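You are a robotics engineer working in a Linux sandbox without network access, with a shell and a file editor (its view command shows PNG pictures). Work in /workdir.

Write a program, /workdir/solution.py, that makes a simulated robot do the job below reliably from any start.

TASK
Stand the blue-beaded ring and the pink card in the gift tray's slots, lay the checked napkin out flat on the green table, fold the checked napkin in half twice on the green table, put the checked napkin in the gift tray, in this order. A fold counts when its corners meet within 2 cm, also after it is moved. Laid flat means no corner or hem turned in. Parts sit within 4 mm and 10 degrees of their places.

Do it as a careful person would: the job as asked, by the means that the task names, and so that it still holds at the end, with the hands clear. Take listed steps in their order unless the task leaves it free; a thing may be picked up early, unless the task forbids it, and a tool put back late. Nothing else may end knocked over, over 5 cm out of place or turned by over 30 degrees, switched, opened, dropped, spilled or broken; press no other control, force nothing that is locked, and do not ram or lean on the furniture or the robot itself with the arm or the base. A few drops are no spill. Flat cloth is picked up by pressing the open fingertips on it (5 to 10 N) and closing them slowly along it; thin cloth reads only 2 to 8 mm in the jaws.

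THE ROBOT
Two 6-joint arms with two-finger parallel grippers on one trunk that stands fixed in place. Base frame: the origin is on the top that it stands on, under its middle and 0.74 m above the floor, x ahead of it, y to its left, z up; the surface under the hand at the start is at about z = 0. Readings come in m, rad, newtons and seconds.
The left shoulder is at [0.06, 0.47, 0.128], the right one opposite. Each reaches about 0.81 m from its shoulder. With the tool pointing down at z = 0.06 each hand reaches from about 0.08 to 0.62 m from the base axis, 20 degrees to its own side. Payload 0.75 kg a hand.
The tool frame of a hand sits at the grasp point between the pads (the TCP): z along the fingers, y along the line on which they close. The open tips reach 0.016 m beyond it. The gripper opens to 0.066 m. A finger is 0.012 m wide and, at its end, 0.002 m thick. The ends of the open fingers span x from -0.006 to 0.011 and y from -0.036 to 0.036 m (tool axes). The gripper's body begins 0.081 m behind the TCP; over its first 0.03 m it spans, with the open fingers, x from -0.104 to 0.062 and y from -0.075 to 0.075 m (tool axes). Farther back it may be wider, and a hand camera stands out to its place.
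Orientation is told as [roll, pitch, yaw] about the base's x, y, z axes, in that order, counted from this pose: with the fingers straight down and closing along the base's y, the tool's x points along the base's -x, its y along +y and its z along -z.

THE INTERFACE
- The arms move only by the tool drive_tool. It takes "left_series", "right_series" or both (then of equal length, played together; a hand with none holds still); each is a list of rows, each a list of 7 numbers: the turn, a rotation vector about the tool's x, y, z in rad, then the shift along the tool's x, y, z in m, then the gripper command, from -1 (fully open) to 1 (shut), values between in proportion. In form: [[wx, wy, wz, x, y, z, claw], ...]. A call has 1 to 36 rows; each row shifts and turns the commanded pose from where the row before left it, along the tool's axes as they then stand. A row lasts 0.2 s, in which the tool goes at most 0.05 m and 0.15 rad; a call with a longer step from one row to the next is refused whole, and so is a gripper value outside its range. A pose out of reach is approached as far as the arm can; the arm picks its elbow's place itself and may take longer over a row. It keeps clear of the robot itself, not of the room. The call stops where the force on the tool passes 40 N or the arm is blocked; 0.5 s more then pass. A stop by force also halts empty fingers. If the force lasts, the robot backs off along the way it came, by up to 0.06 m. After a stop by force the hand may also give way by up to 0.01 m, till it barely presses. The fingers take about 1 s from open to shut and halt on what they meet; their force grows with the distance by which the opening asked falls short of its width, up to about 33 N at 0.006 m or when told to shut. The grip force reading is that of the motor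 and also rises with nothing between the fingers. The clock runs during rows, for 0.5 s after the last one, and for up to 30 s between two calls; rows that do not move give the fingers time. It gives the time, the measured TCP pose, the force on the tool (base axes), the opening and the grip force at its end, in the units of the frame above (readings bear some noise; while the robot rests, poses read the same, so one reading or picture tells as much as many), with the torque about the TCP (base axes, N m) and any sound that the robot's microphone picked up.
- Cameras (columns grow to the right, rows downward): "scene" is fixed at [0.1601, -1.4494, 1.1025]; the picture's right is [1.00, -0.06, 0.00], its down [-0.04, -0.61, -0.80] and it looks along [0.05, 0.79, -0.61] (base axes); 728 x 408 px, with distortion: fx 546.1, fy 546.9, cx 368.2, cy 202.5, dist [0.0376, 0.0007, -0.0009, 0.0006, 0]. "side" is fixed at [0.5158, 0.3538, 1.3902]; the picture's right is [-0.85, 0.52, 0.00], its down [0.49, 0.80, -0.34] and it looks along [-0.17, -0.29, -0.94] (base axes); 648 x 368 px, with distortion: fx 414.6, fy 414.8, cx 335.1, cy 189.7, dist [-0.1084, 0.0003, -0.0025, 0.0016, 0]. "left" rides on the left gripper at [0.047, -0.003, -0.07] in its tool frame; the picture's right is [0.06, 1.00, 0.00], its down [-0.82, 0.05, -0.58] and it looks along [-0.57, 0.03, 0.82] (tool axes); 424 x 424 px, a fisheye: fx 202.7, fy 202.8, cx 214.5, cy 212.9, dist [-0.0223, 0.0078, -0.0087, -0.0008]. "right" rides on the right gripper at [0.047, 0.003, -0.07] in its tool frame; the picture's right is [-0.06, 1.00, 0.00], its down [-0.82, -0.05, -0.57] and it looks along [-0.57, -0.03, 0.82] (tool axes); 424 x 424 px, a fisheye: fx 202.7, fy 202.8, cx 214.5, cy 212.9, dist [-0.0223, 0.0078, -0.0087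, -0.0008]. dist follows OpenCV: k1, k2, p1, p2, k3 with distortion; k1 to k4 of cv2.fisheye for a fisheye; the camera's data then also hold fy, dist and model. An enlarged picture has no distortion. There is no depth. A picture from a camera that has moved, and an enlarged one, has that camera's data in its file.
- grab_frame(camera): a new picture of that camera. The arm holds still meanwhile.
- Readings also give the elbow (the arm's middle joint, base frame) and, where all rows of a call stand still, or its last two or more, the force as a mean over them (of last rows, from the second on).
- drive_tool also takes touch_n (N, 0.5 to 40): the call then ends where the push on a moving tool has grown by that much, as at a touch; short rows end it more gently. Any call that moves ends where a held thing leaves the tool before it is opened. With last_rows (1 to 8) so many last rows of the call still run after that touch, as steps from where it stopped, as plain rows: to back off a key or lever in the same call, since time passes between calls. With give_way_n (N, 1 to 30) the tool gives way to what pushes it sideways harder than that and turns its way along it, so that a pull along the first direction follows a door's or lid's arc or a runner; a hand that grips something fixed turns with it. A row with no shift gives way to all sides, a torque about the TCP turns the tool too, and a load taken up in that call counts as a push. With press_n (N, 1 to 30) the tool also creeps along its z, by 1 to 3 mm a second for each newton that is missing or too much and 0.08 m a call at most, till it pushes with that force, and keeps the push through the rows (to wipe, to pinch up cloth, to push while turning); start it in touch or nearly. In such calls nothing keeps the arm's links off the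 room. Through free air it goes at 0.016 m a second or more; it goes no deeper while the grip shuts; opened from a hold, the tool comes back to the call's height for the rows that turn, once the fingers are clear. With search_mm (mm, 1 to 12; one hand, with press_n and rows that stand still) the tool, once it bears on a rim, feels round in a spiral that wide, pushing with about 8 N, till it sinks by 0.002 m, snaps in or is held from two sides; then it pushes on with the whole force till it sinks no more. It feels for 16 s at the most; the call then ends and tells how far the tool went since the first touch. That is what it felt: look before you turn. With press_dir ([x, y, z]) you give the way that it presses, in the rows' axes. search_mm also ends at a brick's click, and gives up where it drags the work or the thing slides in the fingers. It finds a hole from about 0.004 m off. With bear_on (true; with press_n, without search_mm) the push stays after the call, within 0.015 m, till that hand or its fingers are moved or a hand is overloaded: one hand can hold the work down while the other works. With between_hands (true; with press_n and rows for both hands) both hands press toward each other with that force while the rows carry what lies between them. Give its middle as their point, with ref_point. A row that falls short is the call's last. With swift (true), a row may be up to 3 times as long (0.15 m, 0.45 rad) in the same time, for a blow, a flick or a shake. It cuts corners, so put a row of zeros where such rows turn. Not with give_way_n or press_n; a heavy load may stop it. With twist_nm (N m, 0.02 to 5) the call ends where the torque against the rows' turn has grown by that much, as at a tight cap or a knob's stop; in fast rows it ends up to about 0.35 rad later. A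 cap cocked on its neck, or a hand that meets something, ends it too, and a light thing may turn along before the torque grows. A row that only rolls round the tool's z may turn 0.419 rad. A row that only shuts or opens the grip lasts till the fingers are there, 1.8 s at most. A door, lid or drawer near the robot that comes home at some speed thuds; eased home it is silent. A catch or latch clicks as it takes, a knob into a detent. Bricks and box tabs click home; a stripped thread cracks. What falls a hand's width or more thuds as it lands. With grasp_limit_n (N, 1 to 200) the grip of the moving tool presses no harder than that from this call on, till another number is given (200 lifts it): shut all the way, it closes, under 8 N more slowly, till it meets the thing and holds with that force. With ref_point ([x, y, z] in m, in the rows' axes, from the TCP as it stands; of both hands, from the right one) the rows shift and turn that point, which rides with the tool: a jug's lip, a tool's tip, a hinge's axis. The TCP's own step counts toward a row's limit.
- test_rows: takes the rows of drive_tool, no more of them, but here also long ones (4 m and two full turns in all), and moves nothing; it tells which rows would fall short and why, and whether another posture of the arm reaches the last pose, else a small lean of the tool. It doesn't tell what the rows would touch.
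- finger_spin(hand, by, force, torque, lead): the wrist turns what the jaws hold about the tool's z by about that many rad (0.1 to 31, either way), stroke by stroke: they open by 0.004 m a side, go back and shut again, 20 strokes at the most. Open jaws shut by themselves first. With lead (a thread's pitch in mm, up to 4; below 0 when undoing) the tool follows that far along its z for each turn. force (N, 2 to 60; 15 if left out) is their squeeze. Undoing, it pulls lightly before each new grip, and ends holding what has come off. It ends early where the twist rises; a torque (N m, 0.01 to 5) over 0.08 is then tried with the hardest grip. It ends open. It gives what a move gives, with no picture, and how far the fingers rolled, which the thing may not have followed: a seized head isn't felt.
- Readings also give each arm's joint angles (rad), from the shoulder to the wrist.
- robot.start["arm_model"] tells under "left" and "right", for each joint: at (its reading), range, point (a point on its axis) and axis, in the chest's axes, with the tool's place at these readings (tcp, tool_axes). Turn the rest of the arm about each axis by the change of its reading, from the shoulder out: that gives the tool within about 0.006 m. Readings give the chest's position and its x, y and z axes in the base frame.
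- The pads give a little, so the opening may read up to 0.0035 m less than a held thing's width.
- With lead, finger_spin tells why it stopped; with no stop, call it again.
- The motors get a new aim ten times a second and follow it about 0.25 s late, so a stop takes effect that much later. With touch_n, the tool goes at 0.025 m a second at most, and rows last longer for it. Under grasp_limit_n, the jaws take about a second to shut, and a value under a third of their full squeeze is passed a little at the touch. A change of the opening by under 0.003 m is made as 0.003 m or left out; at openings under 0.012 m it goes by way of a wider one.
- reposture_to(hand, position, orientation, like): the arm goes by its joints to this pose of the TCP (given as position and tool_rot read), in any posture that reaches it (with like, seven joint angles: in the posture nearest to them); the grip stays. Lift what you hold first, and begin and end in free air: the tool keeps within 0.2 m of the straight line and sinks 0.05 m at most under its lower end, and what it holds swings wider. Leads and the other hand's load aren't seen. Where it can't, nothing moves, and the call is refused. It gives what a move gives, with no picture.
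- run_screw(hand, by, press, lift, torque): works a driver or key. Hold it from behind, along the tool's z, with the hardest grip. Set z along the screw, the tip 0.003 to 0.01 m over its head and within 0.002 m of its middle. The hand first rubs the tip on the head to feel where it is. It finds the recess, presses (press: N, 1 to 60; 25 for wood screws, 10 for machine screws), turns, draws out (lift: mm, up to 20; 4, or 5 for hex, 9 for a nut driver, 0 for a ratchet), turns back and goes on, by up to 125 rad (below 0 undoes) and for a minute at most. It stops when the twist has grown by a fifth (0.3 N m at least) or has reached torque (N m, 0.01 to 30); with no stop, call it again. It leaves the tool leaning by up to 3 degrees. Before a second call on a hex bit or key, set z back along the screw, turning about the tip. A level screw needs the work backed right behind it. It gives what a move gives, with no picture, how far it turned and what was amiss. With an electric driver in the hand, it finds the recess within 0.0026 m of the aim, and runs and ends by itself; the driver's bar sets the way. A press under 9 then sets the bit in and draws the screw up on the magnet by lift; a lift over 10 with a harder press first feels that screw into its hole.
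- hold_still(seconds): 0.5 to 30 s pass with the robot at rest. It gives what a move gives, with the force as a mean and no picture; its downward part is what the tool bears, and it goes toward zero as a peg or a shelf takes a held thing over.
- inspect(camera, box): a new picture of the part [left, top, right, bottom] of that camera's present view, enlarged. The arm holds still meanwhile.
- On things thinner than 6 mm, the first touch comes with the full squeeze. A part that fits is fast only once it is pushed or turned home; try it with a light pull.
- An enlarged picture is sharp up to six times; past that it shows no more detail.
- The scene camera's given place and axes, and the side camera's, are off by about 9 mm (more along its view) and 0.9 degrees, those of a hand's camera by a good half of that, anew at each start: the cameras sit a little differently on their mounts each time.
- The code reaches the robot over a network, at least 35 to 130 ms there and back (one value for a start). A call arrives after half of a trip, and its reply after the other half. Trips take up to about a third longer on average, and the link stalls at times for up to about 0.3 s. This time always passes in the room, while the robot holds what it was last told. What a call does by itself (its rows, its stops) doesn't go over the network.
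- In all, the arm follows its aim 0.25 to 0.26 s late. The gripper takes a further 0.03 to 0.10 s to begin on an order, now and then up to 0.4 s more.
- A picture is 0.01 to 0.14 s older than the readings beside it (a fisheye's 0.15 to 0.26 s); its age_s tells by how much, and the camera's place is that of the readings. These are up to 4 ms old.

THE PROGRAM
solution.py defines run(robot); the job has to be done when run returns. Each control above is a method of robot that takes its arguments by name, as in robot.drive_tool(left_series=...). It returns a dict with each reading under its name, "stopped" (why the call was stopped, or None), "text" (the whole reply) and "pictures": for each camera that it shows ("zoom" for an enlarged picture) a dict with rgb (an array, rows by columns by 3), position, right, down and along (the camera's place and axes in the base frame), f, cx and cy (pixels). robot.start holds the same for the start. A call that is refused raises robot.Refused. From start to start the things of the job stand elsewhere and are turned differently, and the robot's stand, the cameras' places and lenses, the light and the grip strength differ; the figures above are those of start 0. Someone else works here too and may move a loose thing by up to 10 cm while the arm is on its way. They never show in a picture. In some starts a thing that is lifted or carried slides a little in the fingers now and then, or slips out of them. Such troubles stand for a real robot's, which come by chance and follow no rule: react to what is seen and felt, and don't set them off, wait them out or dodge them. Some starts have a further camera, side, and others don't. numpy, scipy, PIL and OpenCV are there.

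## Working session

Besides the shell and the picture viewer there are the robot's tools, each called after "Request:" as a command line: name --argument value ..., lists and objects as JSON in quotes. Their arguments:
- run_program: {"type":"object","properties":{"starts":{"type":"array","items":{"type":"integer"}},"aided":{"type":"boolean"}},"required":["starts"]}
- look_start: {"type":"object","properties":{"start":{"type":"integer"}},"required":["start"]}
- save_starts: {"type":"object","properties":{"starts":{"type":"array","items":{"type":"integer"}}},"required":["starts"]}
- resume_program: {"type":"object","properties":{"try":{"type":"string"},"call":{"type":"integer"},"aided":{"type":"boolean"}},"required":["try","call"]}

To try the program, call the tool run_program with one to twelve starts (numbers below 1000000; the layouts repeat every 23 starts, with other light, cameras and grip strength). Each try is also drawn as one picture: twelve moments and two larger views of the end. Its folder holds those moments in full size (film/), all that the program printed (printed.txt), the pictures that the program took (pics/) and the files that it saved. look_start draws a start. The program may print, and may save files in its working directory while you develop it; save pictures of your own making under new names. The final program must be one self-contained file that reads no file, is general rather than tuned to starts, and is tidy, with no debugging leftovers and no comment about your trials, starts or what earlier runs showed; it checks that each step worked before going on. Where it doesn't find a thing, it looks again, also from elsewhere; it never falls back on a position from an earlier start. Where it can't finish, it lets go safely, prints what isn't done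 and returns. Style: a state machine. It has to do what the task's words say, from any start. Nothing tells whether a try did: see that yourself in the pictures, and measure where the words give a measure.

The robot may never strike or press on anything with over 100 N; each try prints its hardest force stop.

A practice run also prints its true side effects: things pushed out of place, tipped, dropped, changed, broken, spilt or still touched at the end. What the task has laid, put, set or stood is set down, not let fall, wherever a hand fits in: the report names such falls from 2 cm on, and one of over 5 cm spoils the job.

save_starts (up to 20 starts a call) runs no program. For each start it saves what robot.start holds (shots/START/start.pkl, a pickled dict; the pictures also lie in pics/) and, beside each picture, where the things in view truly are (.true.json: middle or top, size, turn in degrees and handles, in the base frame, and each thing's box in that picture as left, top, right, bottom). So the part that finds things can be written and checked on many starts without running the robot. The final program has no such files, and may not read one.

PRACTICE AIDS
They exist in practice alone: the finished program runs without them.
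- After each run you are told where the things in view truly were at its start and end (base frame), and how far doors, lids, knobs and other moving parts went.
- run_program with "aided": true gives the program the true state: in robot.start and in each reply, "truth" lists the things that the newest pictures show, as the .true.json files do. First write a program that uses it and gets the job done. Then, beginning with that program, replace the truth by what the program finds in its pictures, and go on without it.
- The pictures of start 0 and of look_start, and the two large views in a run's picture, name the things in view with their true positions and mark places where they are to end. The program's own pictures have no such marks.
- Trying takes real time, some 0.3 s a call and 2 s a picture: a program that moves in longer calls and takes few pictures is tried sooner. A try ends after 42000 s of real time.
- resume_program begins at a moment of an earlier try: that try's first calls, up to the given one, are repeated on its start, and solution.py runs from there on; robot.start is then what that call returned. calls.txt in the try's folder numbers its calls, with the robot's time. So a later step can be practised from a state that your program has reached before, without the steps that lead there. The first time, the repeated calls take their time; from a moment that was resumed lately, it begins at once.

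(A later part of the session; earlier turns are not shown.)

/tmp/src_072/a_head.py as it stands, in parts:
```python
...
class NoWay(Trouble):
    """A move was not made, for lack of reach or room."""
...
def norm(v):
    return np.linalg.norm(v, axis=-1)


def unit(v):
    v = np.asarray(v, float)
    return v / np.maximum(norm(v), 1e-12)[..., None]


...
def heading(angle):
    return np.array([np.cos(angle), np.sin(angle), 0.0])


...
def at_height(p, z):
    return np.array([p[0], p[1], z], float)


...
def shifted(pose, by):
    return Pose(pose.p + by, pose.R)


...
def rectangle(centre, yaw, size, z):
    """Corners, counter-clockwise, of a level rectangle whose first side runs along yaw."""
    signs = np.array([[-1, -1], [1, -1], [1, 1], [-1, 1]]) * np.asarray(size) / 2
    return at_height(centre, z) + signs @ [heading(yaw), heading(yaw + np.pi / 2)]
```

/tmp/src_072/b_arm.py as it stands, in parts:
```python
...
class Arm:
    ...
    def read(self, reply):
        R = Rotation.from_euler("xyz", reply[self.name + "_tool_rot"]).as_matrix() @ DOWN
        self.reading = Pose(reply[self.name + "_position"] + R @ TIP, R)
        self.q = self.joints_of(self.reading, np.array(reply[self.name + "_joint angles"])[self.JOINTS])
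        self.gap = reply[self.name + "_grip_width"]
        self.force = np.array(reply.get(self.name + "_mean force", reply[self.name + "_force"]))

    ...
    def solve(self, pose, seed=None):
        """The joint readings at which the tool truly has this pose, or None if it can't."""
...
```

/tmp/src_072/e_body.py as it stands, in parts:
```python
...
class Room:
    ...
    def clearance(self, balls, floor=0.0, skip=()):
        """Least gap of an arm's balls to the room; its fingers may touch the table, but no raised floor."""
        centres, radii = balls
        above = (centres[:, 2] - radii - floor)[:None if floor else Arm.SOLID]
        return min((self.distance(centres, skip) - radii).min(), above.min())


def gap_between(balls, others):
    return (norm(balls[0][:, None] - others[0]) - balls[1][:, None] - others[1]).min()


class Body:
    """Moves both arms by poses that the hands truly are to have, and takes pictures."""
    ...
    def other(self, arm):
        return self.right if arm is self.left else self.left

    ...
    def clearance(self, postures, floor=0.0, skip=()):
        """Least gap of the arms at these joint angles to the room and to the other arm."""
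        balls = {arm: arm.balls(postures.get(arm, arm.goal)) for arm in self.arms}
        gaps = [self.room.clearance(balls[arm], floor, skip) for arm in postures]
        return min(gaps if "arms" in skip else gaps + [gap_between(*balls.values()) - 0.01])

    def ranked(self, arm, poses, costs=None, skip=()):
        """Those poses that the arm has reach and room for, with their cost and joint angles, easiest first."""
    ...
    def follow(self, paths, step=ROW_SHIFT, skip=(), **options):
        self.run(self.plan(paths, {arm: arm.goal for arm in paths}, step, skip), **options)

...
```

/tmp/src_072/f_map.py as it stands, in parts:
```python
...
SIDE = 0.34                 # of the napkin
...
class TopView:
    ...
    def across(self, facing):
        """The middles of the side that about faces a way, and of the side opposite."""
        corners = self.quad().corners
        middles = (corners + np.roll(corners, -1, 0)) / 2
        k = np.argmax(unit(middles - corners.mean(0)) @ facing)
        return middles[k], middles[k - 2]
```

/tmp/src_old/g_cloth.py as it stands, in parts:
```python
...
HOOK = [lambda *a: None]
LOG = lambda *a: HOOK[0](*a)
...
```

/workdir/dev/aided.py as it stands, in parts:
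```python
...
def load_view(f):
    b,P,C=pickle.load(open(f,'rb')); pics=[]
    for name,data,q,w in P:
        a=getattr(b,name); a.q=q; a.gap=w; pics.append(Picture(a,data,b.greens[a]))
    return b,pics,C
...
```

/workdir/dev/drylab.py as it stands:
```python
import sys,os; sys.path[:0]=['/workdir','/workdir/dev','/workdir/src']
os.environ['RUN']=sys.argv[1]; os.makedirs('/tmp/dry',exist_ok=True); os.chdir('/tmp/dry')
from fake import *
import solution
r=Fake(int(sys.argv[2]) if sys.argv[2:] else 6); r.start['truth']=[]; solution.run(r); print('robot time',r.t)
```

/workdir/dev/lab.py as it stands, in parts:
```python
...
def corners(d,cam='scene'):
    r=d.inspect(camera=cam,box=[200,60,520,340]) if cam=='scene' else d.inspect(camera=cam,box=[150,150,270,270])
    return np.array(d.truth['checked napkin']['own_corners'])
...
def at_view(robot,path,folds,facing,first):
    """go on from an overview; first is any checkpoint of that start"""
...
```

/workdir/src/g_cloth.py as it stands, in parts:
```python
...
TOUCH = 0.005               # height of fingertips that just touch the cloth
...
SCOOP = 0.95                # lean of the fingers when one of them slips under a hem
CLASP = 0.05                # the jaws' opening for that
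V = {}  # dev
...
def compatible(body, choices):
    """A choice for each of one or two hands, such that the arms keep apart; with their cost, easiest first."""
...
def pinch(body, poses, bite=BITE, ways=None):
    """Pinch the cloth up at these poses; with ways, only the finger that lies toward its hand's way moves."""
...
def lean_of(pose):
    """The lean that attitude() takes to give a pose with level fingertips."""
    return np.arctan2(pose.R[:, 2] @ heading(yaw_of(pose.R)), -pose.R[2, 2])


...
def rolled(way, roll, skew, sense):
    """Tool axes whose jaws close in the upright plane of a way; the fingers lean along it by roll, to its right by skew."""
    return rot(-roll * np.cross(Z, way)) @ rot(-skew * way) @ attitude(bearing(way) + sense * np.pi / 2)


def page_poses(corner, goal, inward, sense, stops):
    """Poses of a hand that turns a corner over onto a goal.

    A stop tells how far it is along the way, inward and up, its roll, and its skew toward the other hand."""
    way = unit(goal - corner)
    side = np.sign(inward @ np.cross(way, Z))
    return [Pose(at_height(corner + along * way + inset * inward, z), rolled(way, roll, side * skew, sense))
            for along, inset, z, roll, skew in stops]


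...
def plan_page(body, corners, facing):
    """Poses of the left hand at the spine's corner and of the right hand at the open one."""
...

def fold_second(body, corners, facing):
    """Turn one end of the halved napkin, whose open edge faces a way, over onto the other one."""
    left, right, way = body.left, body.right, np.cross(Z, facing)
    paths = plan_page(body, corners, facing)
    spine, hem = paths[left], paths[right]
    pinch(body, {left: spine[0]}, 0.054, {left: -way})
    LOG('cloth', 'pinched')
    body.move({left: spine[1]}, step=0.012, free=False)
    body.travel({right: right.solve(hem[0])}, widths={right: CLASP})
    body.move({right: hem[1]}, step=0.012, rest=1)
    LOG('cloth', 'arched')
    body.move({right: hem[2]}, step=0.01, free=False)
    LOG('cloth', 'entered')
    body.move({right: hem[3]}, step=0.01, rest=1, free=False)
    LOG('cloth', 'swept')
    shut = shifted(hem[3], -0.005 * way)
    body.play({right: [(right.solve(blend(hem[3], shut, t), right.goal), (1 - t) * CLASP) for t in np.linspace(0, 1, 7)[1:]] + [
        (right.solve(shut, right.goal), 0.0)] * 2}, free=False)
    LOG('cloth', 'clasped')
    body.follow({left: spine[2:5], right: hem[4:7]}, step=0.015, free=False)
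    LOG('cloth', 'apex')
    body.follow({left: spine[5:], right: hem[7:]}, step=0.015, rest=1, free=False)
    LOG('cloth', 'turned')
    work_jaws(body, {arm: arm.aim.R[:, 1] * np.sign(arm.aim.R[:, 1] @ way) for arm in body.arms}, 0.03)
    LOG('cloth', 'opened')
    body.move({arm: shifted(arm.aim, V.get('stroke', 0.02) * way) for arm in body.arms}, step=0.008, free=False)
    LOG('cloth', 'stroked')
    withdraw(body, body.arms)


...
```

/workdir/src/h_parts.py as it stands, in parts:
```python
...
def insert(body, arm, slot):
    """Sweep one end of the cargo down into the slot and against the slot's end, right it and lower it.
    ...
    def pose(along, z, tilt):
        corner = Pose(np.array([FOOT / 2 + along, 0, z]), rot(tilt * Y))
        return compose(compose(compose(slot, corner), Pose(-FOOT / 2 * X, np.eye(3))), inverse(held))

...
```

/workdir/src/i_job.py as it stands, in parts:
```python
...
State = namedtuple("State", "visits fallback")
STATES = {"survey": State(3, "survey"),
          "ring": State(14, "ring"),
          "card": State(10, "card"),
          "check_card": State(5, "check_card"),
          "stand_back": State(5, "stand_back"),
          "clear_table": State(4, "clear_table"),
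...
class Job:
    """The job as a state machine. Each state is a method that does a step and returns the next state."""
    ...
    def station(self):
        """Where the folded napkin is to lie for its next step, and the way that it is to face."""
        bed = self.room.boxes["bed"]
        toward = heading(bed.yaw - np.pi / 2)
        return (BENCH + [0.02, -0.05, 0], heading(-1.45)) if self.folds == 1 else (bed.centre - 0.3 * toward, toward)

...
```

```bash
cd /workdir && cat > /tmp/t3.py <<'E'
import sys,time; sys.path[:0]=['/workdir','/workdir/dev','/workdir/src']
from job import *
import traceback
b,pics,C=load_view('/workdir/runs/077_start61/v/285_top.pkl')
plan0=Body.plan
def plan(s,paths,starts,step=ROW_SHIFT,skip=()):
    try: return plan0(s,paths,starts,step,skip)
    except NoWay as e:
        L=sys.exc_info()[2].tb_next.tb_frame.f_locals; row=L['rows'][-1]
        why=[a.name+' reach' for a,q in row.items() if q is None]
        if not why:
            balls={a:a.balls(row.get(a,a.goal)) for a in s.arms}
            why=[(a.name,round(s.room.clearance(balls[a]),3)) for a in row]+[round(gap_between(*balls.values())-0.01,3)]
        print('   ',[a.name[0] for a in paths],'k',L['k'],'t%.1f'%L['t'],why); raise
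Body.plan=plan
for arg in ((5,0.34,-0.05),(15,0.37,-0.05),(-5,0.37,-0.05),(15,0.34,-0.025)):
    th,cx,cy=arg; way=heading(np.radians(th)); print(arg)
    try: plan_page(b,rectangle([cx,cy],np.radians(th),(0.345,0.172),0),np.cross(way,Z))
    except NoWay: pass
E
python /tmp/t3.py
```

```text
(5, 0.34, -0.05)
    ['r'] k 0 t1.0 [('right', np.float64(-0.009)), np.float64(0.321)]
    ['r'] k 0 t1.0 [('right', np.float64(-0.009)), np.float64(0.321)]
    ['r'] k 0 t1.0 [('right', np.float64(-0.009)), np.float64(0.321)]
    ['r'] k 0 t1.0 [('right', np.float64(-0.015)), np.float64(0.314)]
    ['r'] k 0 t1.0 [('right', np.float64(-0.009)), np.float64(0.321)]
    ['r'] k 0 t1.0 [('right', np.float64(-0.015)), np.float64(0.314)]
    ['r'] k 0 t1.0 [('right', np.float64(-0.009)), np.float64(0.321)]
    ['r'] k 0 t1.0 [('right', np.float64(-0.009)), np.float64(0.321)]
    ['r'] k 0 t1.0 [('right', np.float64(-0.015)), np.float64(0.314)]
    ['l', 'r'] k 2 t0.3 ['right reach']
    ['l', 'r'] k 2 t0.3 ['right reach']
    ['l', 'r'] k 2 t0.3 ['right reach']
(15, 0.37, -0.05)
    ['l', 'r'] k 1 t1.0 ['right reach']
    ['l', 'r'] k 0 t1.0 [('left', np.float64(0.069)), ('right', np.float64(-0.005)), np.float64(0.072)]
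    ['l', 'r'] k 0 t1.0 [('left', np.float64(0.074)), ('right', np.float64(-0.005)), np.float64(0.084)]
    ['l', 'r'] k 1 t1.0 ['right reach']
    ['l', 'r'] k 0 t1.0 [('left', np.float64(0.069)), ('right', np.float64(-0.005)), np.float64(0.072)]
    ['l', 'r'] k 0 t1.0 [('left', np.float64(0.074)), ('right', np.float64(-0.005)), np.float64(0.084)]
    ['l', 'r'] k 1 t1.0 ['right reach']
    ['l', 'r'] k 3 t0.3 [('left', np.float64(0.077)), ('right', np.float64(0.08)), np.float64(-0.002)]
    ['l', 'r'] k 1 t1.0 ['right reach']
    ['l', 'r'] k 1 t1.0 ['right reach']
    ['l', 'r'] k 0 t1.0 [('left', np.float64(0.069)), ('right', np.float64(-0.005)), np.float64(0.072)]
    ['l', 'r'] k 0 t1.0 [('left', np.float64(0.074)), ('right', np.float64(-0.005)), np.float64(0.084)]
(-5, 0.37, -0.05)
    ['r'] k 1 t1.0 [('right', np.float64(-0.001)), np.float64(0.268)]
    ['r'] k 1 t1.0 [('right', np.float64(-0.001)), np.float64(0.268)]
    ['r'] k 1 t1.0 [('right', np.float64(-0.001)), np.float64(0.268)]
    ['r'] k 1 t1.0 [('right', np.float64(-0.001)), np.float64(0.268)]
    ['r'] k 0 t1.0 [('right', np.float64(-0.009)), np.float64(0.277)]
    ['r'] k 0 t1.0 [('right', np.float64(-0.009)), np.float64(0.277)]
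    ['r'] k 1 t1.0 [('right', np.float64(-0.001)), np.float64(0.274)]
    ['r'] k 0 t1.0 [('right', np.float64(-0.009)), np.float64(0.277)]
    ['r'] k 1 t1.0 [('right', np.float64(-0.001)), np.float64(0.268)]
    ['r'] k 1 t1.0 [('right', np.float64(-0.001)), np.float64(0.268)]
    ['r'] k 1 t1.0 [('right', np.float64(-0.001)), np.float64(0.274)]
    ['r'] k 0 t1.0 [('right', np.float64(-0.002)), np.float64(0.277)]
(15, 0.34, -0.025)
    ['l', 'r'] k 1 t1.0 ['right reach']
    ['l', 'r'] k 1 t1.0 ['right reach']
    ['l', 'r'] k 1 t1.0 ['right reach']
    ['l', 'r'] k 1 t1.0 ['right reach']
    ['l', 'r'] k 1 t1.0 ['right reach']
    ['l', 'r'] k 1 t1.0 ['right reach']
    ['l', 'r'] k 1 t1.0 ['right reach']
    ['l', 'r'] k 1 t1.0 ['right reach']
    ['l', 'r'] k 1 t1.0 ['right reach']
    ['r'] k 0 t1.0 [('right', np.float64(-0.006)), np.float64(0.32)]
    ['r'] k 0 t1.0 [('right', np.float64(-0.006)), np.float64(0.32)]
    ['r'] k 0 t1.0 [('right', np.float64(-0.006)), np.float64(0.315)]
```

```bash
cd /workdir && sed -i 's/(BENCH + \[0.02, -0.05, 0\], heading(-1.45))/(BENCH + [0.035, -0.05, 0], heading(-1.48))/' src/i_job.py && cat > solution.py <<'E'
import sys; sys.path.insert(0,'/workdir/dev')
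from lab import *
@guarded
def run(robot):
    d,b,job=at_view(robot,'/workdir/runs/077_start61/v/285_top.pkl',1,X,'/workdir/runs/077_start61/c285.pkl')
    near,far=job.top.across(job.facing); job.facing=unit(near-far)
    i_job.STATES['second_fold']=State(1,'inspect_napkin'); i_job.STATES['place_napkin']=State(3,'inspect_napkin'); Job.finish=lambda s:None
    i_job.STATES['flatten']=State(0,None)
    sf=Job.second_fold
    def second(s):
        i_job.STATES['place_napkin']=State(0,None); return sf(s)
    Job.second_fold=second
    job.run('place_napkin')
    print('at',d.n)
E
python dev/drylab.py 78 2>&1 | tail -20
```

```text
state place_napkin
state inspect_napkin
state place_napkin
state inspect_napkin
state second_fold
page 2.1821117324705646 (-1, 1) (0.4, 0.6, 0.4, 0.6, -0.15)
second_fold: no way through [[0.51, 0.04, 0.01], [0.55, -0.08, 0.01]]
trouble no way through [[0.51, 0.04, 0.01], [0.55, -0.08, 0.01]]
trouble the hands can't be raised
while letting go: the hands can't be raised
state inspect_napkin
at 315
robot time 62.00000000000001
```

```bash
cd /workdir && python - <<'E'
p='src/g_cloth.py'; s=open(p).read()
i=s.index('def page_poses('); j=s.index('def fold_second(')
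new='''class Page:
    """One end of the halved napkin, to be turned over onto the other one.

    The left hand takes it by the spine's corner and the right hand by the open corner. A hand's stop tells how
    far it is from its corner along the way, toward the other corner and up, and which rolls it may have."""

    def __init__(self, body, corners, facing):
        self.body, self.way = body, np.cross(Z, facing)
        self.ends = {arm: [corners[np.argmax(corners @ (end * self.way - arm.side * facing))] for end in (-1, 1)]
                     for arm in body.arms}
        body.left.width, body.right.width = 0.0, CLASP
        options = [option for senses in itertools.product((1, -1), repeat=2) for option in self.options(senses)]
        for cost, first, self.start, self.turn in sorted(options, key=lambda option: option[0]):
            try:
                for arm, poses in self.start.items():
                    body.plan({arm: poses}, {arm: first[arm].q}, skip=["arms"])
                body.plan(self.turn, {arm: arm.solve(poses[-1], first[arm].q) for arm, poses in self.start.items()})
                LOG('page', cost, [[(round(np.arcsin(p.R[:, 2] @ self.way), 2), round(lean_of(p), 2)) for p in [self.start[a][-1]] + self.turn[a]] for a in body.arms])
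                return
            except NoWay:
                continue
        raise NoWay("the napkin can't be folded where it lies")

    def point(self, arm, along, inset, z):
        corner, goal = self.ends[arm]
        inward = unit(self.ends[self.body.other(arm)][0] - corner)
        return at_height((corner if along > -0.05 and along < 0.175 else goal - 0.34 * unit(goal - corner)) + along * unit(goal - corner) + inset * inward, z)

    def choices(self, senses, *stops):
        """Compatible poses of both hands at a stop each, easiest first."""
        found = {}
        for arm, sense, (*place, rolls) in zip(self.body.arms, senses, stops):
            ways = [(Pose(self.point(arm, *place), rolled(self.way, roll, arm.side * skew, sense)), 0.3 * k)
                    for k, roll in enumerate(rolls) for skew in np.arange(0, 0.8, 0.15)]
            found[arm] = self.body.ranked(arm, *zip(*ways))[:8]
        return compatible(self.body, found)

    def options(self, senses):
        left, right = self.body.arms
        pin, edge, entry = V.get('pin', 0.038), V.get('edge', 0.03), V.get('entry', 0.085)
        deep, high = CLASP / 2 * np.array([np.cos(SCOOP), np.sin(SCOOP)]) + [V.get('deep', 0.025), 0.007]
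        raised = (pin + V.get('fw', 0.03), 0.013 + V.get('inw', 0.025), V.get('up', 0.07))
        stops = [((pin + 0.04, 0.018, 0.07, (0, 0.2)), (0.065, edge, 0.07, (0.6, 0.4))),
                 ((0.115, 0.013, 0.095, (0, 0.2)), (0.11, edge, 0.105, (0.3, 0.1, 0.5))),
                 ((0.17, 0.013, 0.12, (0, 0.2)), (0.17, edge, 0.135, (0, 0.2))),
                 ((0.23, 0.013, 0.085, (0, 0.2)), (0.24, edge, 0.095, (0, 0.2))),
                 ((0.337 - pin, 0.013, 0.011, (0, 0.1, 0.2)), (0.319, edge, 0.016, V.get('rolls', (-0.2, -0.1, 0, 0.1))))]
        sets = [self.choices(senses, *stop)[:1] for stop in stops]
        for cost, first in self.choices(senses, (*raised, [0]), (deep, entry, high, [SCOOP]))[:4] if all(sets) else ():
            start = {arm: [Pose(self.point(arm, *place), first[arm].pose.R) for place in places] for arm, places in (
                (left, [(pin - 0.054 / 2, 0.013, TOUCH), (pin, 0.013, TOUCH), raised]),
                (right, [(deep - 0.02, entry, high + 0.04), (deep - 0.02, entry, high),
                         (deep + V.get('more', 0.03), entry, high), (deep, edge, high)]))}
            turn = {arm: [options[0][1][arm].pose for options in sets] for arm in start}
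            for arm, poses in turn.items():
                poses.append(shifted(poses[-1], 0.035 * self.way))
            yield cost + sum(options[0][0] for options in sets), first, start, turn


'''
s=s[:i]+new+s[j:]
s=s.replace("""    paths = plan_page(body, corners, facing)
    spine, hem = paths[left], paths[right]
    pinch(body, {left: spine[0]}, 0.054, {left: -way})""","""    page = Page(body, corners, facing)
    spine, hem = page.start[left][1:], page.start[right]
    pinch(body, {left: spine[0]}, 0.054, {left: -way})""")
s=s.replace("body.follow({left: spine[2:5], right: hem[4:7]}, step=0.015, free=False)","body.follow({arm: poses[:3] for arm, poses in page.turn.items()}, step=0.015, free=False)")
s=s.replace("body.follow({left: spine[5:], right: hem[7:]}, step=0.015, rest=1, free=False)","body.follow({arm: poses[3:-1] for arm, poses in page.turn.items()}, step=0.015, rest=1, free=False)")
open(p,'w').write(s)
E
cat > /tmp/t2.py <<'E'
import sys,time; sys.path[:0]=['/workdir','/workdir/dev','/workdir/src']
from job import *
from multiprocessing import Pool
b,pics,C=load_view('/workdir/runs/077_start61/v/285_top.pkl')
def f(arg):
    th,cx,cy=arg; res=[]; HOOK[0]=lambda tag,*a: res.append(a)
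    way=heading(np.radians(th)); t=time.time()
    try: Page(b,rectangle([cx,cy],np.radians(th),(0.345,0.172),0),np.cross(way,Z))
    except NoWay: return arg,None,time.time()-t
    return arg,res[0],time.time()-t
with Pool(2) as p:
    for arg,r,t in p.imap(f,[(th,cx,cy) for th in(-5,5,15,25) for cx in(0.31,0.34,0.37) for cy in(-0.075,-0.05,-0.025)]): print(arg,r and '%.2f'%r[0],r and ' / '.join(' '.join('%.1f,%.1f'%(x[0],abs(x[1])) for x in y[:-1]) for y in r[1]),'%.1f'%t)
E
python /tmp/t2.py
```

```text
(-5, 0.31, -0.075) None None 2.1
(-5, 0.31, -0.05) None None 2.7
(-5, 0.31, -0.025) None None 1.7
(-5, 0.34, -0.075) None None 2.7
(-5, 0.34, -0.05) None None 3.2
(-5, 0.34, -0.025) None None 1.9
(-5, 0.37, -0.075) None None 5.4
(-5, 0.37, -0.05) 4.90 -0.0,0.5 0.0,0.6 0.0,0.8 0.0,0.8 0.0,0.8 0.0,0.6 / 0.8,0.5 0.6,0.3 0.3,0.3 0.0,0.5 -0.0,0.3 -0.2,0.5 2.3
(-5, 0.37, -0.025) 4.27 -0.0,0.1 0.0,0.3 -0.0,0.6 -0.0,0.6 -0.0,0.8 -0.0,0.6 / 0.8,0.5 0.6,0.3 0.3,0.5 -0.0,0.6 0.0,0.5 -0.2,0.6 1.9
(5, 0.31, -0.075) 4.95 -0.0,0.3 0.0,0.5 -0.0,0.6 -0.0,0.6 -0.0,0.6 -0.0,0.6 / 0.7,0.6 0.6,0.1 0.3,0.5 -0.0,0.6 -0.0,0.6 -0.2,0.3 2.6
(5, 0.31, -0.05) None None 3.6
(5, 0.31, -0.025) None None 2.1
(5, 0.34, -0.075) 4.46 -0.0,0.3 0.0,0.5 -0.0,0.6 -0.0,0.6 -0.0,0.8 -0.0,0.6 / 0.9,0.3 0.6,0.1 0.3,0.5 -0.0,0.6 -0.0,0.5 -0.2,0.5 3.4
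(5, 0.34, -0.05) None None 2.2
(5, 0.34, -0.025) None None 2.3
(5, 0.37, -0.075) 4.40 -0.0,0.3 0.0,0.5 -0.0,0.6 -0.0,0.6 -0.0,0.8 -0.0,0.6 / 0.9,0.1 0.6,0.1 0.3,0.5 -0.0,0.6 -0.0,0.5 -0.2,0.6 3.4
(5, 0.37, -0.05) None None 3.1
(5, 0.37, -0.025) None None 5.4
(15, 0.31, -0.075) 4.50 -0.0,0.3 -0.0,0.5 -0.0,0.5 -0.0,0.5 0.0,0.6 -0.0,0.5 / 0.9,0.3 0.6,0.1 0.2,0.6 -0.0,0.8 -0.0,0.6 -0.2,0.6 1.9
(15, 0.31, -0.05) 4.49 -0.0,0.3 -0.0,0.5 -0.0,0.5 -0.0,0.5 -0.0,0.5 -0.0,0.5 / 0.8,0.5 0.6,0.1 0.2,0.6 -0.0,0.8 -0.0,0.8 -0.2,0.6 1.8
(15, 0.31, -0.025) None None 2.0
(15, 0.34, -0.075) None None 3.3
(15, 0.34, -0.05) None None 2.4
(15, 0.34, -0.025) None None 2.6
(15, 0.37, -0.075) None None 2.3
(15, 0.37, -0.05) None None 2.6
(15, 0.37, -0.025) None None 2.8
(25, 0.31, -0.075) None None 2.2
(25, 0.31, -0.05) None None 2.5
(25, 0.31, -0.025) None None 3.3
(25, 0.34, -0.075) None None 2.5
(25, 0.34, -0.05) None None 3.8
(25, 0.34, -0.025) None None 3.1
(25, 0.37, -0.075) None None 2.5
(25, 0.37, -0.05) None None 3.1
(25, 0.37, -0.025) None None 2.0
```

```bash
cd /workdir && python - <<'E'
p='src/g_cloth.py'; s=open(p).read()
i=s.index('    def choices(self, senses, *stops):'); j=s.index('def fold_second(')
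new='''    def choices(self, arm, sense, along, inset, z, rolls):
        ways = [(Pose(self.point(arm, along, inset, z), rolled(self.way, roll, arm.side * skew, sense)), 0.3 * k)
                for k, roll in enumerate(rolls) for skew in np.arange(0, 0.8, 0.15)]
        return self.body.ranked(arm, *zip(*ways))[:8]

    def scooping(self, R, along, inset, z=0.007):
        """The right hand's pose that has its lower fingertip at a place."""
        return Pose(self.point(self.body.right, along, inset, z) + CLASP / 2 * R[:, 1] * np.sign(R[2, 1]), R)

    def options(self, senses):
        body, (left, right) = self.body, self.body.arms
        pin, edge, entry, deep = V.get('pin', 0.038), V.get('edge', 0.03), V.get('entry', 0.085), V.get('deep', 0.025)
        raised = (pin + V.get('fw', 0.03), 0.013 + V.get('inw', 0.025), V.get('up', 0.07))
        stops = [((pin + 0.04, 0.018, 0.07, (0, 0.2)), (0.065, edge, 0.07, (0.5, 0.3))),
                 ((0.115, 0.013, 0.095, (0, 0.2)), (0.11, edge, 0.105, (0, 0.2))),
                 ((0.17, 0.013, 0.12, (0, 0.2)), (0.17, edge, 0.135, (0, 0.2))),
                 ((0.23, 0.013, 0.085, (0, 0.2)), (0.24, edge, 0.095, (0, 0.2))),
                 ((0.337 - pin, 0.013, 0.011, (0, 0.1, 0.2)), (0.319, edge, 0.016, V.get('rolls', (-0.2, -0.1, 0, 0.1))))]
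        sets = [compatible(body, {arm: self.choices(arm, sense, *at) for arm, sense, at in zip(body.arms, senses, stop)})
                for stop in stops]
        askew = np.arange(0.15, 0.8, 0.15)
        entries = [self.scooping(rolled(rot(turn * Z) @ self.way, SCOOP, 0, senses[1]), deep, entry) for turn in askew]
        firsts = compatible(body, {left: self.choices(left, senses[0], *raised, [0]), right: body.ranked(right, entries, askew)})
        for cost, first in firsts[:5] if all(sets) else ():
            start = {left: [Pose(self.point(left, *place), first[left].pose.R)
                            for place in [(pin - 0.054 / 2, 0.013, TOUCH), (pin, 0.013, TOUCH), raised]],
                     right: [self.scooping(first[right].pose.R, *place) for place in [
                         (deep - 0.02, entry, 0.047), (deep - 0.02, entry), (deep + V.get('more', 0.03), entry), (deep, edge + 0.005)]]}
            turn = {arm: [options[0][1][arm].pose for options in sets] for arm in start}
            for arm, poses in turn.items():
                poses.append(shifted(poses[-1], 0.035 * self.way))
            yield cost + sum(options[0][0] for options in sets), first, start, turn


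'''
s=s[:i]+new+s[j:]
open(p,'w').write(s)
E
python /tmp/t2.py; cat > /tmp/t3.py <<'E'
import sys,time; sys.path[:0]=['/workdir','/workdir/dev','/workdir/src']
from job import *
import traceback
b,pics,C=load_view('/workdir/runs/077_start61/v/285_top.pkl')
print(b.right.limits)
plan0=Body.plan
def plan(s,paths,starts,step=ROW_SHIFT,skip=()):
    try: return plan0(s,paths,starts,step,skip)
    except NoWay as e:
        L=sys.exc_info()[2].tb_next.tb_frame.f_locals; row=L['rows'][-1]
        why=[(a.name+' reach',L['rows'][-2][a].round(2)) for a,q in row.items() if q is None]
        if not why:
            balls={a:a.balls(row.get(a,a.goal)) for a in s.arms}
            why=[(a.name,round(s.room.clearance(balls[a]),3)) for a in row]+[round(gap_between(*balls.values())-0.01,3)]
        print('   ',[a.name[0] for a in paths],'k',L['k'],'t%.1f'%L['t'],why); raise
Body.plan=plan
for arg in eval(sys.argv[1]):
    th,cx,cy=arg; way=heading(np.radians(th)); print(arg)
    try: Page(b,rectangle([cx,cy],np.radians(th),(0.345,0.172),0),np.cross(way,Z))
    except NoWay: pass
E
python /tmp/t3.py "[(5,0.34,-0.05),(5,0.37,-0.05),(15,0.34,-0.05)]"
```

```text
(-5, 0.31, -0.075) None None 2.8
(-5, 0.31, -0.05) None None 2.7
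(-5, 0.31, -0.025) None None 2.5
(-5, 0.34, -0.075) None None 3.6
(-5, 0.34, -0.05) None None 3.7
(-5, 0.34, -0.025) None None 2.8
(-5, 0.37, -0.075) None None 3.5
(-5, 0.37, -0.05) 5.28 -0.0,0.5 0.0,0.6 0.0,0.8 0.0,0.8 0.0,0.8 0.0,0.6 / 0.8,0.0 0.5,0.3 -0.0,0.3 0.0,0.5 -0.0,0.3 -0.2,0.5 3.8
(-5, 0.37, -0.025) 4.91 0.0,0.3 -0.0,0.5 -0.0,0.6 -0.0,0.6 -0.0,0.8 -0.0,0.6 / 0.7,0.0 0.5,0.3 -0.0,0.6 -0.0,0.6 0.0,0.5 -0.2,0.6 1.7
(5, 0.31, -0.075) 5.72 -0.0,0.3 0.0,0.5 0.0,0.5 -0.0,0.6 -0.0,0.6 -0.0,0.6 / 0.6,0.0 0.5,0.1 -0.0,0.8 -0.0,0.6 -0.0,0.6 -0.2,0.3 3.1
(5, 0.31, -0.05) None None 2.0
(5, 0.31, -0.025) None None 1.8
(5, 0.34, -0.075) None None 2.6
(5, 0.34, -0.05) None None 2.5
(5, 0.34, -0.025) None None 2.3
(5, 0.37, -0.075) 4.62 -0.0,0.3 0.0,0.5 0.0,0.5 -0.0,0.6 -0.0,0.8 -0.0,0.6 / 0.9,0.0 0.5,0.1 -0.0,0.8 -0.0,0.6 -0.0,0.5 -0.2,0.6 2.0
(5, 0.37, -0.05) None None 3.4
(5, 0.37, -0.025) None None 3.4
(15, 0.31, -0.075) 4.97 -0.0,0.3 -0.0,0.5 -0.0,0.5 -0.0,0.5 0.0,0.6 -0.0,0.5 / 0.8,0.0 0.5,0.1 -0.0,0.8 -0.0,0.8 -0.0,0.6 -0.2,0.6 2.1
(15, 0.31, -0.05) 5.19 -0.0,0.3 -0.0,0.5 -0.0,0.5 -0.0,0.5 -0.0,0.5 -0.0,0.5 / 0.7,0.0 0.5,0.1 -0.0,0.8 -0.0,0.8 -0.0,0.8 -0.2,0.6 1.9
(15, 0.31, -0.025) None None 2.4
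(15, 0.34, -0.075) None None 2.5
(15, 0.34, -0.05) None None 2.6
(15, 0.34, -0.025) None None 2.4
(15, 0.37, -0.075) None None 2.2
(15, 0.37, -0.05) None None 3.1
(15, 0.37, -0.025) None None 2.8
(25, 0.31, -0.075) None None 3.3
(25, 0.31, -0.05) None None 2.3
(25, 0.31, -0.025) None None 2.6
(25, 0.34, -0.075) None None 2.7
(25, 0.34, -0.05) None None 2.5
(25, 0.34, -0.025) None None 3.4
(25, 0.37, -0.075) None None 2.4
(25, 0.37, -0.05) None None 2.6
(25, 0.37, -0.025) None None 1.9
[[-3.0543  3.0543]
 [-1.8151  1.2217]
 [ 0.0349  3.1067]
 [-3.0543  3.0543]
 [-1.8326  2.1991]
 [-3.0543  3.0543]]
(5, 0.34, -0.05)
    ['r'] k 1 t0.5 [('right', np.float64(-0.002)), np.float64(0.29)]
    ['r'] k 1 t0.5 [('right', np.float64(-0.002)), np.float64(0.29)]
    ['r'] k 1 t0.5 [('right', np.float64(-0.002)), np.float64(0.29)]
    ['r'] k 1 t0.5 [('right', np.float64(-0.002)), np.float64(0.29)]
    ['r'] k 1 t0.5 [('right', np.float64(-0.002)), np.float64(0.29)]
    ['r'] k 1 t0.5 [('right', np.float64(-0.002)), np.float64(0.29)]
    ['r'] k 1 t0.5 [('right', np.float64(-0.002)), np.float64(0.29)]
    ['l', 'r'] k 0 t0.8 [('right reach', array([ 1.31,  0.01,  2.3 , -0.85,  0.46, -2.83]))]
    ['l', 'r'] k 0 t0.8 [('right reach', array([ 1.3 , -0.  ,  2.31, -0.86,  0.41, -2.87]))]
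    ['l', 'r'] k 0 t0.8 [('right reach', array([ 1.31,  0.01,  2.3 , -0.85,  0.46, -2.83]))]
    ['l', 'r'] k 0 t0.8 [('right reach', array([ 1.3 , -0.  ,  2.31, -0.86,  0.41, -2.87]))]
    ['l', 'r'] k 0 t0.8 [('right reach', array([ 1.31,  0.01,  2.3 , -0.85,  0.46, -2.83]))]
    ['r'] k 1 t0.5 [('right', np.float64(-0.002)), np.float64(0.29)]
    ['r'] k 1 t0.5 [('right', np.float64(-0.004)), np.float64(0.292)]
    ['r'] k 1 t0.5 [('right', np.float64(-0.004)), np.float64(0.292)]
    ['l', 'r'] k 0 t0.8 [('right reach', array([ 1.31,  0.01,  2.3 , -0.85,  0.46, -2.83]))]
    ['l', 'r'] k 0 t0.8 [('right reach', array([ 1.31,  0.01,  2.3 , -0.85,  0.46, -2.83]))]
    ['l', 'r'] k 0 t0.8 [('right reach', array([ 1.3 , -0.  ,  2.31, -0.86,  0.41, -2.87]))]
    ['l', 'r'] k 0 t0.8 [('right reach', array([ 1.3 , -0.  ,  2.31, -0.86,  0.41, -2.87]))]
    ['l', 'r'] k 0 t0.8 [('right reach', array([ 1.31,  0.01,  2.3 , -0.85,  0.46, -2.83]))]
(5, 0.37, -0.05)
    ['l', 'r'] k 5 t1.0 [('right reach', array([ 0.49,  0.97,  0.79,  0.61,  1.35, -1.17]))]
    ['l', 'r'] k 5 t1.0 [('right reach', array([ 0.49,  0.97,  0.79,  0.61,  1.35, -1.17]))]
    ['l', 'r'] k 5 t1.0 [('right reach', array([ 0.49,  0.97,  0.79,  0.61,  1.35, -1.17]))]
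    ['l', 'r'] k 5 t1.0 [('right reach', array([ 0.49,  0.97,  0.79,  0.61,  1.35, -1.17]))]
    ['l', 'r'] k 5 t1.0 [('right reach', array([ 0.49,  0.97,  0.79,  0.61,  1.35, -1.17]))]
    ['l', 'r'] k 0 t0.7 [('right reach', array([ 1.33,  0.11,  2.22, -0.99,  0.62, -2.74]))]
    ['l', 'r'] k 0 t0.7 [('right reach', array([ 1.33,  0.11,  2.22, -0.99,  0.62, -2.74]))]
    ['l', 'r'] k 0 t0.7 [('right reach', array([ 1.33,  0.11,  2.22, -0.99,  0.62, -2.74]))]
    ['l', 'r'] k 0 t0.7 [('right reach', array([ 1.33,  0.11,  2.22, -0.99,  0.62, -2.74]))]
    ['l', 'r'] k 0 t0.7 [('right reach', array([ 1.31,  0.09,  2.25, -1.03,  0.54, -2.77]))]
    ['l', 'r'] k 5 t1.0 [('right reach', array([ 0.49,  0.97,  0.79,  0.61,  1.35, -1.17]))]
    ['l', 'r'] k 5 t1.0 [('right reach', array([ 0.49,  0.97,  0.79,  0.61,  1.35, -1.17]))]
    ['l', 'r'] k 5 t1.0 [('right reach', array([ 0.49,  0.97,  0.79,  0.61,  1.35, -1.17]))]
    ['l', 'r'] k 5 t1.0 [('right reach', array([ 0.49,  0.97,  0.79,  0.61,  1.35, -1.17]))]
    ['l', 'r'] k 5 t1.0 [('right reach', array([ 0.49,  0.97,  0.79,  0.61,  1.35, -1.17]))]
    ['l', 'r'] k 0 t0.7 [('right reach', array([ 1.33,  0.11,  2.22, -0.99,  0.62, -2.74]))]
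    ['l', 'r'] k 0 t0.7 [('right reach', array([ 1.33,  0.11,  2.22, -0.99,  0.62, -2.74]))]
    ['l', 'r'] k 0 t0.7 [('right reach', array([ 1.33,  0.11,  2.22, -0.99,  0.62, -2.74]))]
    ['l', 'r'] k 0 t0.7 [('right reach', array([ 1.31,  0.09,  2.25, -1.03,  0.54, -2.77]))]
    ['l', 'r'] k 0 t0.7 [('right reach', array([ 1.31,  0.09,  2.25, -1.03,  0.54, -2.77]))]
(15, 0.34, -0.05)
    ['l', 'r'] k 5 t1.0 [('right reach', array([ 0.5 ,  1.01,  0.78,  0.76,  1.39, -1.33]))]
    ['l', 'r'] k 5 t1.0 [('right reach', array([ 0.5 ,  1.01,  0.78,  0.76,  1.39, -1.33]))]
    ['l', 'r'] k 5 t1.0 [('right reach', array([ 0.5 ,  1.01,  0.78,  0.76,  1.39, -1.33]))]
    ['l', 'r'] k 0 t0.7 [('right reach', array([ 1.19, -0.06,  2.54, -2.24,  0.23, -1.75]))]
    ['l', 'r'] k 5 t1.0 [('right reach', array([ 0.5 ,  1.01,  0.78,  0.76,  1.39, -1.33]))]
    ['l', 'r'] k 0 t0.7 [('right reach', array([ 1.19, -0.06,  2.54, -2.24,  0.23, -1.75]))]
    ['l', 'r'] k 0 t0.7 [('right reach', array([ 1.19, -0.06,  2.54, -2.24,  0.23, -1.75]))]
    ['l', 'r'] k 5 t1.0 [('right reach', array([ 0.5 ,  1.01,  0.78,  0.76,  1.39, -1.33]))]
    ['l', 'r'] k 0 t0.7 [('right reach', array([ 1.2 , -0.04,  2.56, -2.35,  0.26, -1.69]))]
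    ['l', 'r'] k 0 t0.7 [('right reach', array([ 1.19, -0.06,  2.54, -2.24,  0.23, -1.75]))]
    ['l'] k 0 t0.3 [('left reach', array([1.22, 0.29, 1.82, 0.13, 0.44, 3.  ]))]
    ['l'] k 0 t0.3 [('left reach', array([1.22, 0.29, 1.82, 0.13, 0.44, 3.  ]))]
    ['l'] k 0 t0.3 [('left reach', array([1.22, 0.29, 1.82, 0.13, 0.44, 3.  ]))]
    ['l'] k 0 t0.3 [('left reach', array([1.22, 0.29, 1.82, 0.13, 0.44, 3.  ]))]
    ['l'] k 0 t0.3 [('left reach', array([1.22, 0.29, 1.82, 0.13, 0.44, 3.  ]))]
    ['l'] k 0 t0.3 [('left reach', array([1.22, 0.29, 1.82, 0.13, 0.44, 3.  ]))]
    ['l'] k 0 t0.3 [('left reach', array([1.22, 0.29, 1.82, 0.13, 0.44, 3.  ]))]
    ['l'] k 0 t0.3 [('left reach', array([1.22, 0.29, 1.82, 0.13, 0.44, 3.  ]))]
    ['l'] k 0 t0.3 [('left reach', array([1.22, 0.29, 1.82, 0.13, 0.44, 3.  ]))]
```

```bash
cd /workdir && python - <<'E'
p='src/g_cloth.py'; s=open(p).read()
i=s.index('class Page:'); j=s.index('def fold_second(')
new='''class Page:
    """One end of the halved napkin, to be turned over onto the other one.

    The left hand takes it by the spine's corner and the right hand by the open corner. A hand's place tells how
    far it is from its corner along the way, toward the other corner, and up."""

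    def __init__(self, body, corners, facing):
        self.body, self.way = body, np.cross(Z, facing)
        self.ends = {arm: [corners[np.argmax(corners @ (end * self.way - arm.side * facing))] for end in (-1, 1)]
                     for arm in body.arms}
        left, right = body.arms
        left.width, right.width = 0.0, CLASP
        pin, edge, entry, deep = V.get('pin', 0.038), V.get('edge', 0.03), V.get('entry', 0.085), V.get('deep', 0.025)
        raised = (pin + V.get('fw', 0.03), 0.013 + V.get('inw', 0.025), V.get('up', 0.07))
        self.stops = [((pin + 0.04, 0.018, 0.07, (0, 0.2)), (0.065, edge, 0.07, (0.5, 0.3, 0.7))),
                      ((0.115, 0.013, 0.095, (0, 0.2)), (0.11, edge, 0.105, (0, 0.2, 0.4))),
                      ((0.17, 0.013, 0.12, (0, 0.2)), (0.17, edge, 0.135, (0, 0.2))),
                      ((0.23, 0.013, 0.085, (0, 0.2)), (0.24, edge, 0.095, (0, 0.2))),
                      ((0.337 - pin, 0.013, 0.011, (0, 0.1, 0.2)), (0.319, edge, 0.016, V.get('rolls', (-0.2, -0.1, 0, 0.1))))]
        askew = np.repeat(np.arange(0, 0.8, 0.15), 2)
        entries = [self.scooping(rolled(rot(turn * Z) @ self.way, SCOOP, 0, sense), deep - 0.02, entry)
                   for turn, sense in zip(askew, itertools.cycle((1, -1)))]
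        for cost, first in compatible(body, {left: self.choices(left, *raised, [0]), right: body.ranked(right, entries, askew)})[:24]:
            self.start = {left: [Pose(self.point(left, *place), first[left].pose.R)
                                 for place in [(pin - 0.054 / 2, 0.013, TOUCH), (pin, 0.013, TOUCH), raised]],
                          right: [self.scooping(first[right].pose.R, *place) for place in [
                              (deep - 0.02, entry, 0.047), (deep - 0.02, entry), (deep + V.get('more', 0.03), entry), (deep, edge + 0.005)]]}
            try:
                self.turn = self.onward({arm: body.plan({arm: poses}, {arm: first[arm].q}, skip=["arms"])[arm][-1]
                                         for arm, poses in self.start.items()})
                LOG('page', cost, [[(round(np.arcsin(p.R[:, 2] @ self.way), 2), round(lean_of(p), 2)) for p in [self.start[a][-1]] + self.turn[a]] for a in body.arms])
                return
            except NoWay:
                continue
        raise NoWay("the napkin can't be folded where it lies")

    def point(self, arm, along, inset, z):
        corner, goal = self.ends[arm]
        way, inward = unit(goal - corner), unit(self.ends[self.body.other(arm)][0] - corner)
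        return at_height((corner if along < SIDE / 2 else goal - SIDE * way) + along * way + inset * inward, z)

    def choices(self, arm, along, inset, z, rolls, before=None):
        """Poses of a hand at a place, with one of these rolls; they are to be near the posture before."""
        poses = [Pose(self.point(arm, along, inset, z), rolled(self.way, roll, arm.side * skew, sense))
                 for roll in rolls for skew in np.arange(0, 0.8, 0.15) for sense in (1, -1)]
        choices = self.body.ranked(arm, poses, np.repeat(0.3 * np.arange(len(rolls)), 12))
        return sorted((choice._replace(cost=choice.cost + (0 if before is None else 0.3 * norm(choice.q - before)))
                       for choice in choices), key=lambda choice: choice.cost)[:10]

    def scooping(self, R, along, inset, z=0.007):
        """The right hand's pose that has its lower fingertip at a place."""
        return Pose(self.point(self.body.right, along, inset, z) + CLASP / 2 * R[:, 1] * np.sign(R[2, 1]), R)

    def onward(self, postures):
        """The hands' poses at the stops, from these joint angles on; at each one there is room for a stroke ahead."""
        body, paths = self.body, {arm: [] for arm in postures}
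        for stop in self.stops:
            for _, choices in compatible(body, {arm: self.choices(arm, *at, postures[arm]) for arm, at in zip(body.arms, stop)})[:30]:
                try:
                    plans = body.plan({arm: [choice.pose, shifted(choice.pose, 0.035 * self.way)] for arm, choice in choices.items()}, postures)
                    break
                except NoWay:
                    continue
            else:
                raise NoWay("the hands can't turn the napkin over")
            postures = {arm: arm.solve(choice.pose, plans[arm][-1]) for arm, choice in choices.items()}
            for arm, choice in choices.items():
                paths[arm].append(choice.pose)
        return paths


'''
s=s[:i]+new+s[j:]
s=s.replace("poses[3:-1] for arm, poses in page.turn","poses[3:] for arm, poses in page.turn")
open(p,'w').write(s)
E
sed -i "s/for x in y\[:-1\]/for x in y/" /tmp/t2.py; python /tmp/t2.py
```

```text
(-5, 0.31, -0.075) None None 0.1
(-5, 0.31, -0.05) None None 0.1
(-5, 0.31, -0.025) None None 0.1
(-5, 0.34, -0.075) None None 22.5
(-5, 0.34, -0.05) None None 22.0
(-5, 0.34, -0.025) None None 10.3
(-5, 0.37, -0.075) 1.27 0.0,0.3 0.0,0.3 -0.0,0.6 -0.0,0.6 -0.0,0.8 0.1,0.8 / 0.9,0.0 0.5,0.3 -0.0,0.6 -0.0,0.6 0.0,0.5 -0.2,0.3 1.3
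(-5, 0.37, -0.05) 1.44 -0.0,0.1 -0.0,0.1 -0.0,0.6 -0.0,0.6 -0.0,0.6 -0.0,0.8 / 0.8,0.0 0.5,0.3 -0.0,0.6 -0.0,0.6 -0.0,0.6 -0.2,0.5 1.2
(-5, 0.37, -0.025) 1.62 -0.0,0.1 -0.0,0.1 -0.0,0.6 -0.0,0.6 -0.0,0.6 -0.0,0.6 / 0.7,0.0 0.5,0.3 -0.0,0.6 -0.0,0.6 -0.0,0.6 -0.2,0.6 1.3
(5, 0.31, -0.075) 1.94 -0.0,0.1 -0.0,0.1 0.0,0.5 -0.0,0.6 -0.0,0.6 -0.0,0.6 / 0.6,0.0 0.5,0.3 -0.0,0.6 -0.0,0.6 -0.0,0.6 -0.2,0.3 22.8
(5, 0.31, -0.05) None None 7.5
(5, 0.31, -0.025) None None 0.1
(5, 0.34, -0.075) None None 39.0
(5, 0.34, -0.05) None None 37.2
(5, 0.34, -0.025) None None 34.3
(5, 0.37, -0.075) 0.94 -0.0,0.3 -0.0,0.3 0.0,0.5 -0.0,0.6 -0.0,0.6 -0.0,0.6 / 0.9,0.0 0.5,0.1 -0.0,0.6 -0.0,0.6 -0.0,0.6 -0.2,0.6 1.3
(5, 0.37, -0.05) 1.08 -0.0,0.3 -0.0,0.3 0.0,0.5 -0.0,0.6 -0.0,0.6 -0.0,0.6 / 0.9,0.0 0.5,0.1 -0.0,0.6 -0.0,0.6 -0.0,0.6 -0.1,0.8 1.4
(5, 0.37, -0.025) 1.24 -0.0,0.3 -0.0,0.3 0.0,0.5 0.0,0.5 0.0,0.5 0.0,0.5 / 0.9,0.0 0.5,0.1 -0.0,0.6 -0.0,0.8 -0.0,0.8 -0.1,0.8 1.2
(15, 0.31, -0.075) 1.46 -0.0,0.3 -0.0,0.3 -0.0,0.5 -0.0,0.5 -0.0,0.5 -0.0,0.5 / 0.8,0.0 0.5,0.1 -0.0,0.6 -0.0,0.8 -0.0,0.8 -0.2,0.6 12.1
(15, 0.31, -0.05) 1.65 -0.0,0.1 -0.0,0.3 -0.0,0.5 -0.0,0.5 -0.0,0.5 -0.0,0.5 / 0.7,0.0 0.5,0.1 -0.0,0.6 -0.0,0.8 -0.0,0.8 -0.1,0.8 15.6
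(15, 0.31, -0.025) 2.03 -0.0,0.1 -0.0,0.3 -0.0,0.5 -0.0,0.5 -0.0,0.5 -0.0,0.5 / 0.6,0.0 0.5,0.1 -0.0,0.6 -0.0,0.8 -0.0,0.8 -0.1,0.8 13.7
(15, 0.34, -0.075) 1.23 -0.0,0.3 -0.0,0.3 -0.0,0.5 -0.0,0.5 -0.0,0.5 -0.0,0.5 / 0.9,0.0 0.5,0.1 -0.0,0.6 -0.0,0.8 -0.0,0.8 -0.1,0.6 4.5
(15, 0.34, -0.05) 1.46 -0.0,0.3 -0.0,0.3 -0.0,0.5 -0.0,0.5 -0.0,0.5 -0.0,0.5 / 0.9,0.0 0.5,0.1 -0.0,0.6 -0.0,0.8 -0.0,0.8 -0.1,0.8 14.2
(15, 0.34, -0.025) None None 23.7
(15, 0.37, -0.075) 0.96 -0.0,0.3 -0.0,0.3 -0.0,0.5 -0.0,0.5 -0.0,0.5 -0.0,0.5 / 0.9,0.0 0.5,0.1 -0.0,0.6 -0.0,0.8 -0.0,0.8 -0.0,0.8 1.2
(15, 0.37, -0.05) 0.95 -0.0,0.3 -0.0,0.3 -0.0,0.5 -0.0,0.5 -0.0,0.5 -0.0,0.5 / 0.9,0.0 0.5,0.1 -0.0,0.6 -0.0,0.8 -0.0,0.8 0.1,0.8 1.3
(15, 0.37, -0.025) None None 33.5
(25, 0.31, -0.075) 1.01 0.0,0.3 0.0,0.5 0.0,0.6 0.0,0.6 0.0,0.5 0.0,0.5 / 0.9,0.0 0.5,0.0 -0.0,0.6 -0.0,0.6 0.0,0.8 -0.0,0.6 2.0
(25, 0.31, -0.05) 1.25 0.0,0.3 0.0,0.5 0.0,0.6 0.0,0.5 0.0,0.5 0.0,0.3 / 0.9,0.0 0.5,0.0 -0.0,0.6 0.0,0.8 0.0,0.8 0.0,0.8 3.0
(25, 0.31, -0.025) 1.51 0.0,0.1 0.0,0.3 0.0,0.5 0.0,0.5 0.0,0.5 0.0,0.3 / 0.8,0.0 0.5,0.1 -0.0,0.6 0.0,0.8 0.0,0.8 0.1,0.8 8.2
(25, 0.34, -0.075) None None 0.7
(25, 0.34, -0.05) None None 9.4
(25, 0.34, -0.025) None None 39.7
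(25, 0.37, -0.075) None None 0.7
(25, 0.37, -0.05) None None 14.0
(25, 0.37, -0.025) None None 16.9
```

```bash
cd /workdir && python dev/drylab.py 78 2>&1 | tail -8 | cut -c1-200
```

```text
page 0.9696965141821581 [[(np.float64(-0.0), np.float64(0.3)), (np.float64(-0.0), np.float64(0.3)), (np.float64(-0.0), np.float64(0.6)), (np.float64(-0.0), np.float64(0.6)), (np.float64(-0.0), np.floa
second_fold: no way through [[0.28, -0.07, 0.03]]
trouble no way through [[0.28, -0.07, 0.03]]
trouble no free way for the arms
while letting go: no free way for the arms
state inspect_napkin
at 310
robot time 49.39999999999999
```

```bash
cd /workdir && python - <<'E'
p='src/g_cloth.py'; s=open(p).read()
s=s.replace("SCOOP, 0, sense), deep - 0.02, entry)","SCOOP, 0, sense), deep + V.get('more', 0.03), entry)")
s=s.replace("""LOG('page', cost, [[(round(np.arcsin(p.R[:, 2] @ self.way), 2), round(lean_of(p), 2))""","""LOG('page', round(cost, 2), [[(round(float(np.arcsin(p.R[:, 2] @ self.way)), 1), round(float(p.R[:, 2] @ facing), 1))""")
open(p,'w').write(s)
E
python dev/drylab.py 78 2>&1 | tail -6 | cut -c1-300
```

```text
state inspect_napkin
state second_fold
page 1.77 [[(-0.0, 0.6), (0.0, 0.4), (-0.0, 0.6), (-0.0, 0.6), (-0.0, 0.6), (-0.0, 0.6)], [(0.9, 0.0), (0.5, -0.1), (0.0, -0.6), (0.0, -0.6), (0.0, -0.6), (0.0, -0.6)]]
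state inspect_napkin
at 314
robot time 61.400000000000006
```

Request:
resume_program --try "077_start61" --call 285 --aided true

```text
start 61: the program ran to its end; ended at 518 s after 33 calls; force stops 1, the hardest at 40 N; side effects: none; picture: runs/078_start61/film.png
truly, at the start (base frame, m): blue-beaded ring middle [0.087, 0.217, 0.038], turned 177.0 degrees; pink card middle [0.257, 0.444, 0.038], turned -51.0 degrees; checked napkin middle [0.426, 0.271, 0.022], its own corners [[0.341, 0.341, 0.001], [0.37, 0.213, 0.001], [0.39, 0.226, 0.025], [0.544, 0.361, 0.001]], 21% lying open; green table top [0.33, 0.005, 0.0], turned -90.0 degrees; gift tray top [0.305, -0.33, 0.005], turned -90.0 degrees; card stand middle [0.258, 0.444, 0.013], turned -51.0 degrees; ring block middle [0.123, 0.29, 0.015], turned -74.0 degrees; gift tray middle [0.33, -0.33, 0.016], turned -90.0 degrees
truly, at the end (base frame, m): blue-beaded ring middle [0.454, -0.27, 0.051], turned 90.0 degrees; pink card middle [0.454, -0.39, 0.043], turned 90.0 degrees; checked napkin middle [0.373, -0.053, 0.003], its own corners [[0.544, -0.113, 0.005], [0.207, -0.134, 0.009], [0.203, -0.145, 0.001], [0.546, -0.11, 0.003]], 46% lying open; green table top [0.33, 0.005, 0.0], turned -90.0 degrees; gift tray top [0.306, -0.33, 0.005], turned -90.0 degrees; gift tray middle [0.331, -0.33, 0.016], turned -90.0 degrees; ring block middle [0.123, 0.29, 0.015], turned -74.0 degrees; card stand middle [0.256, 0.443, 0.013], turned -50.0 degrees
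```

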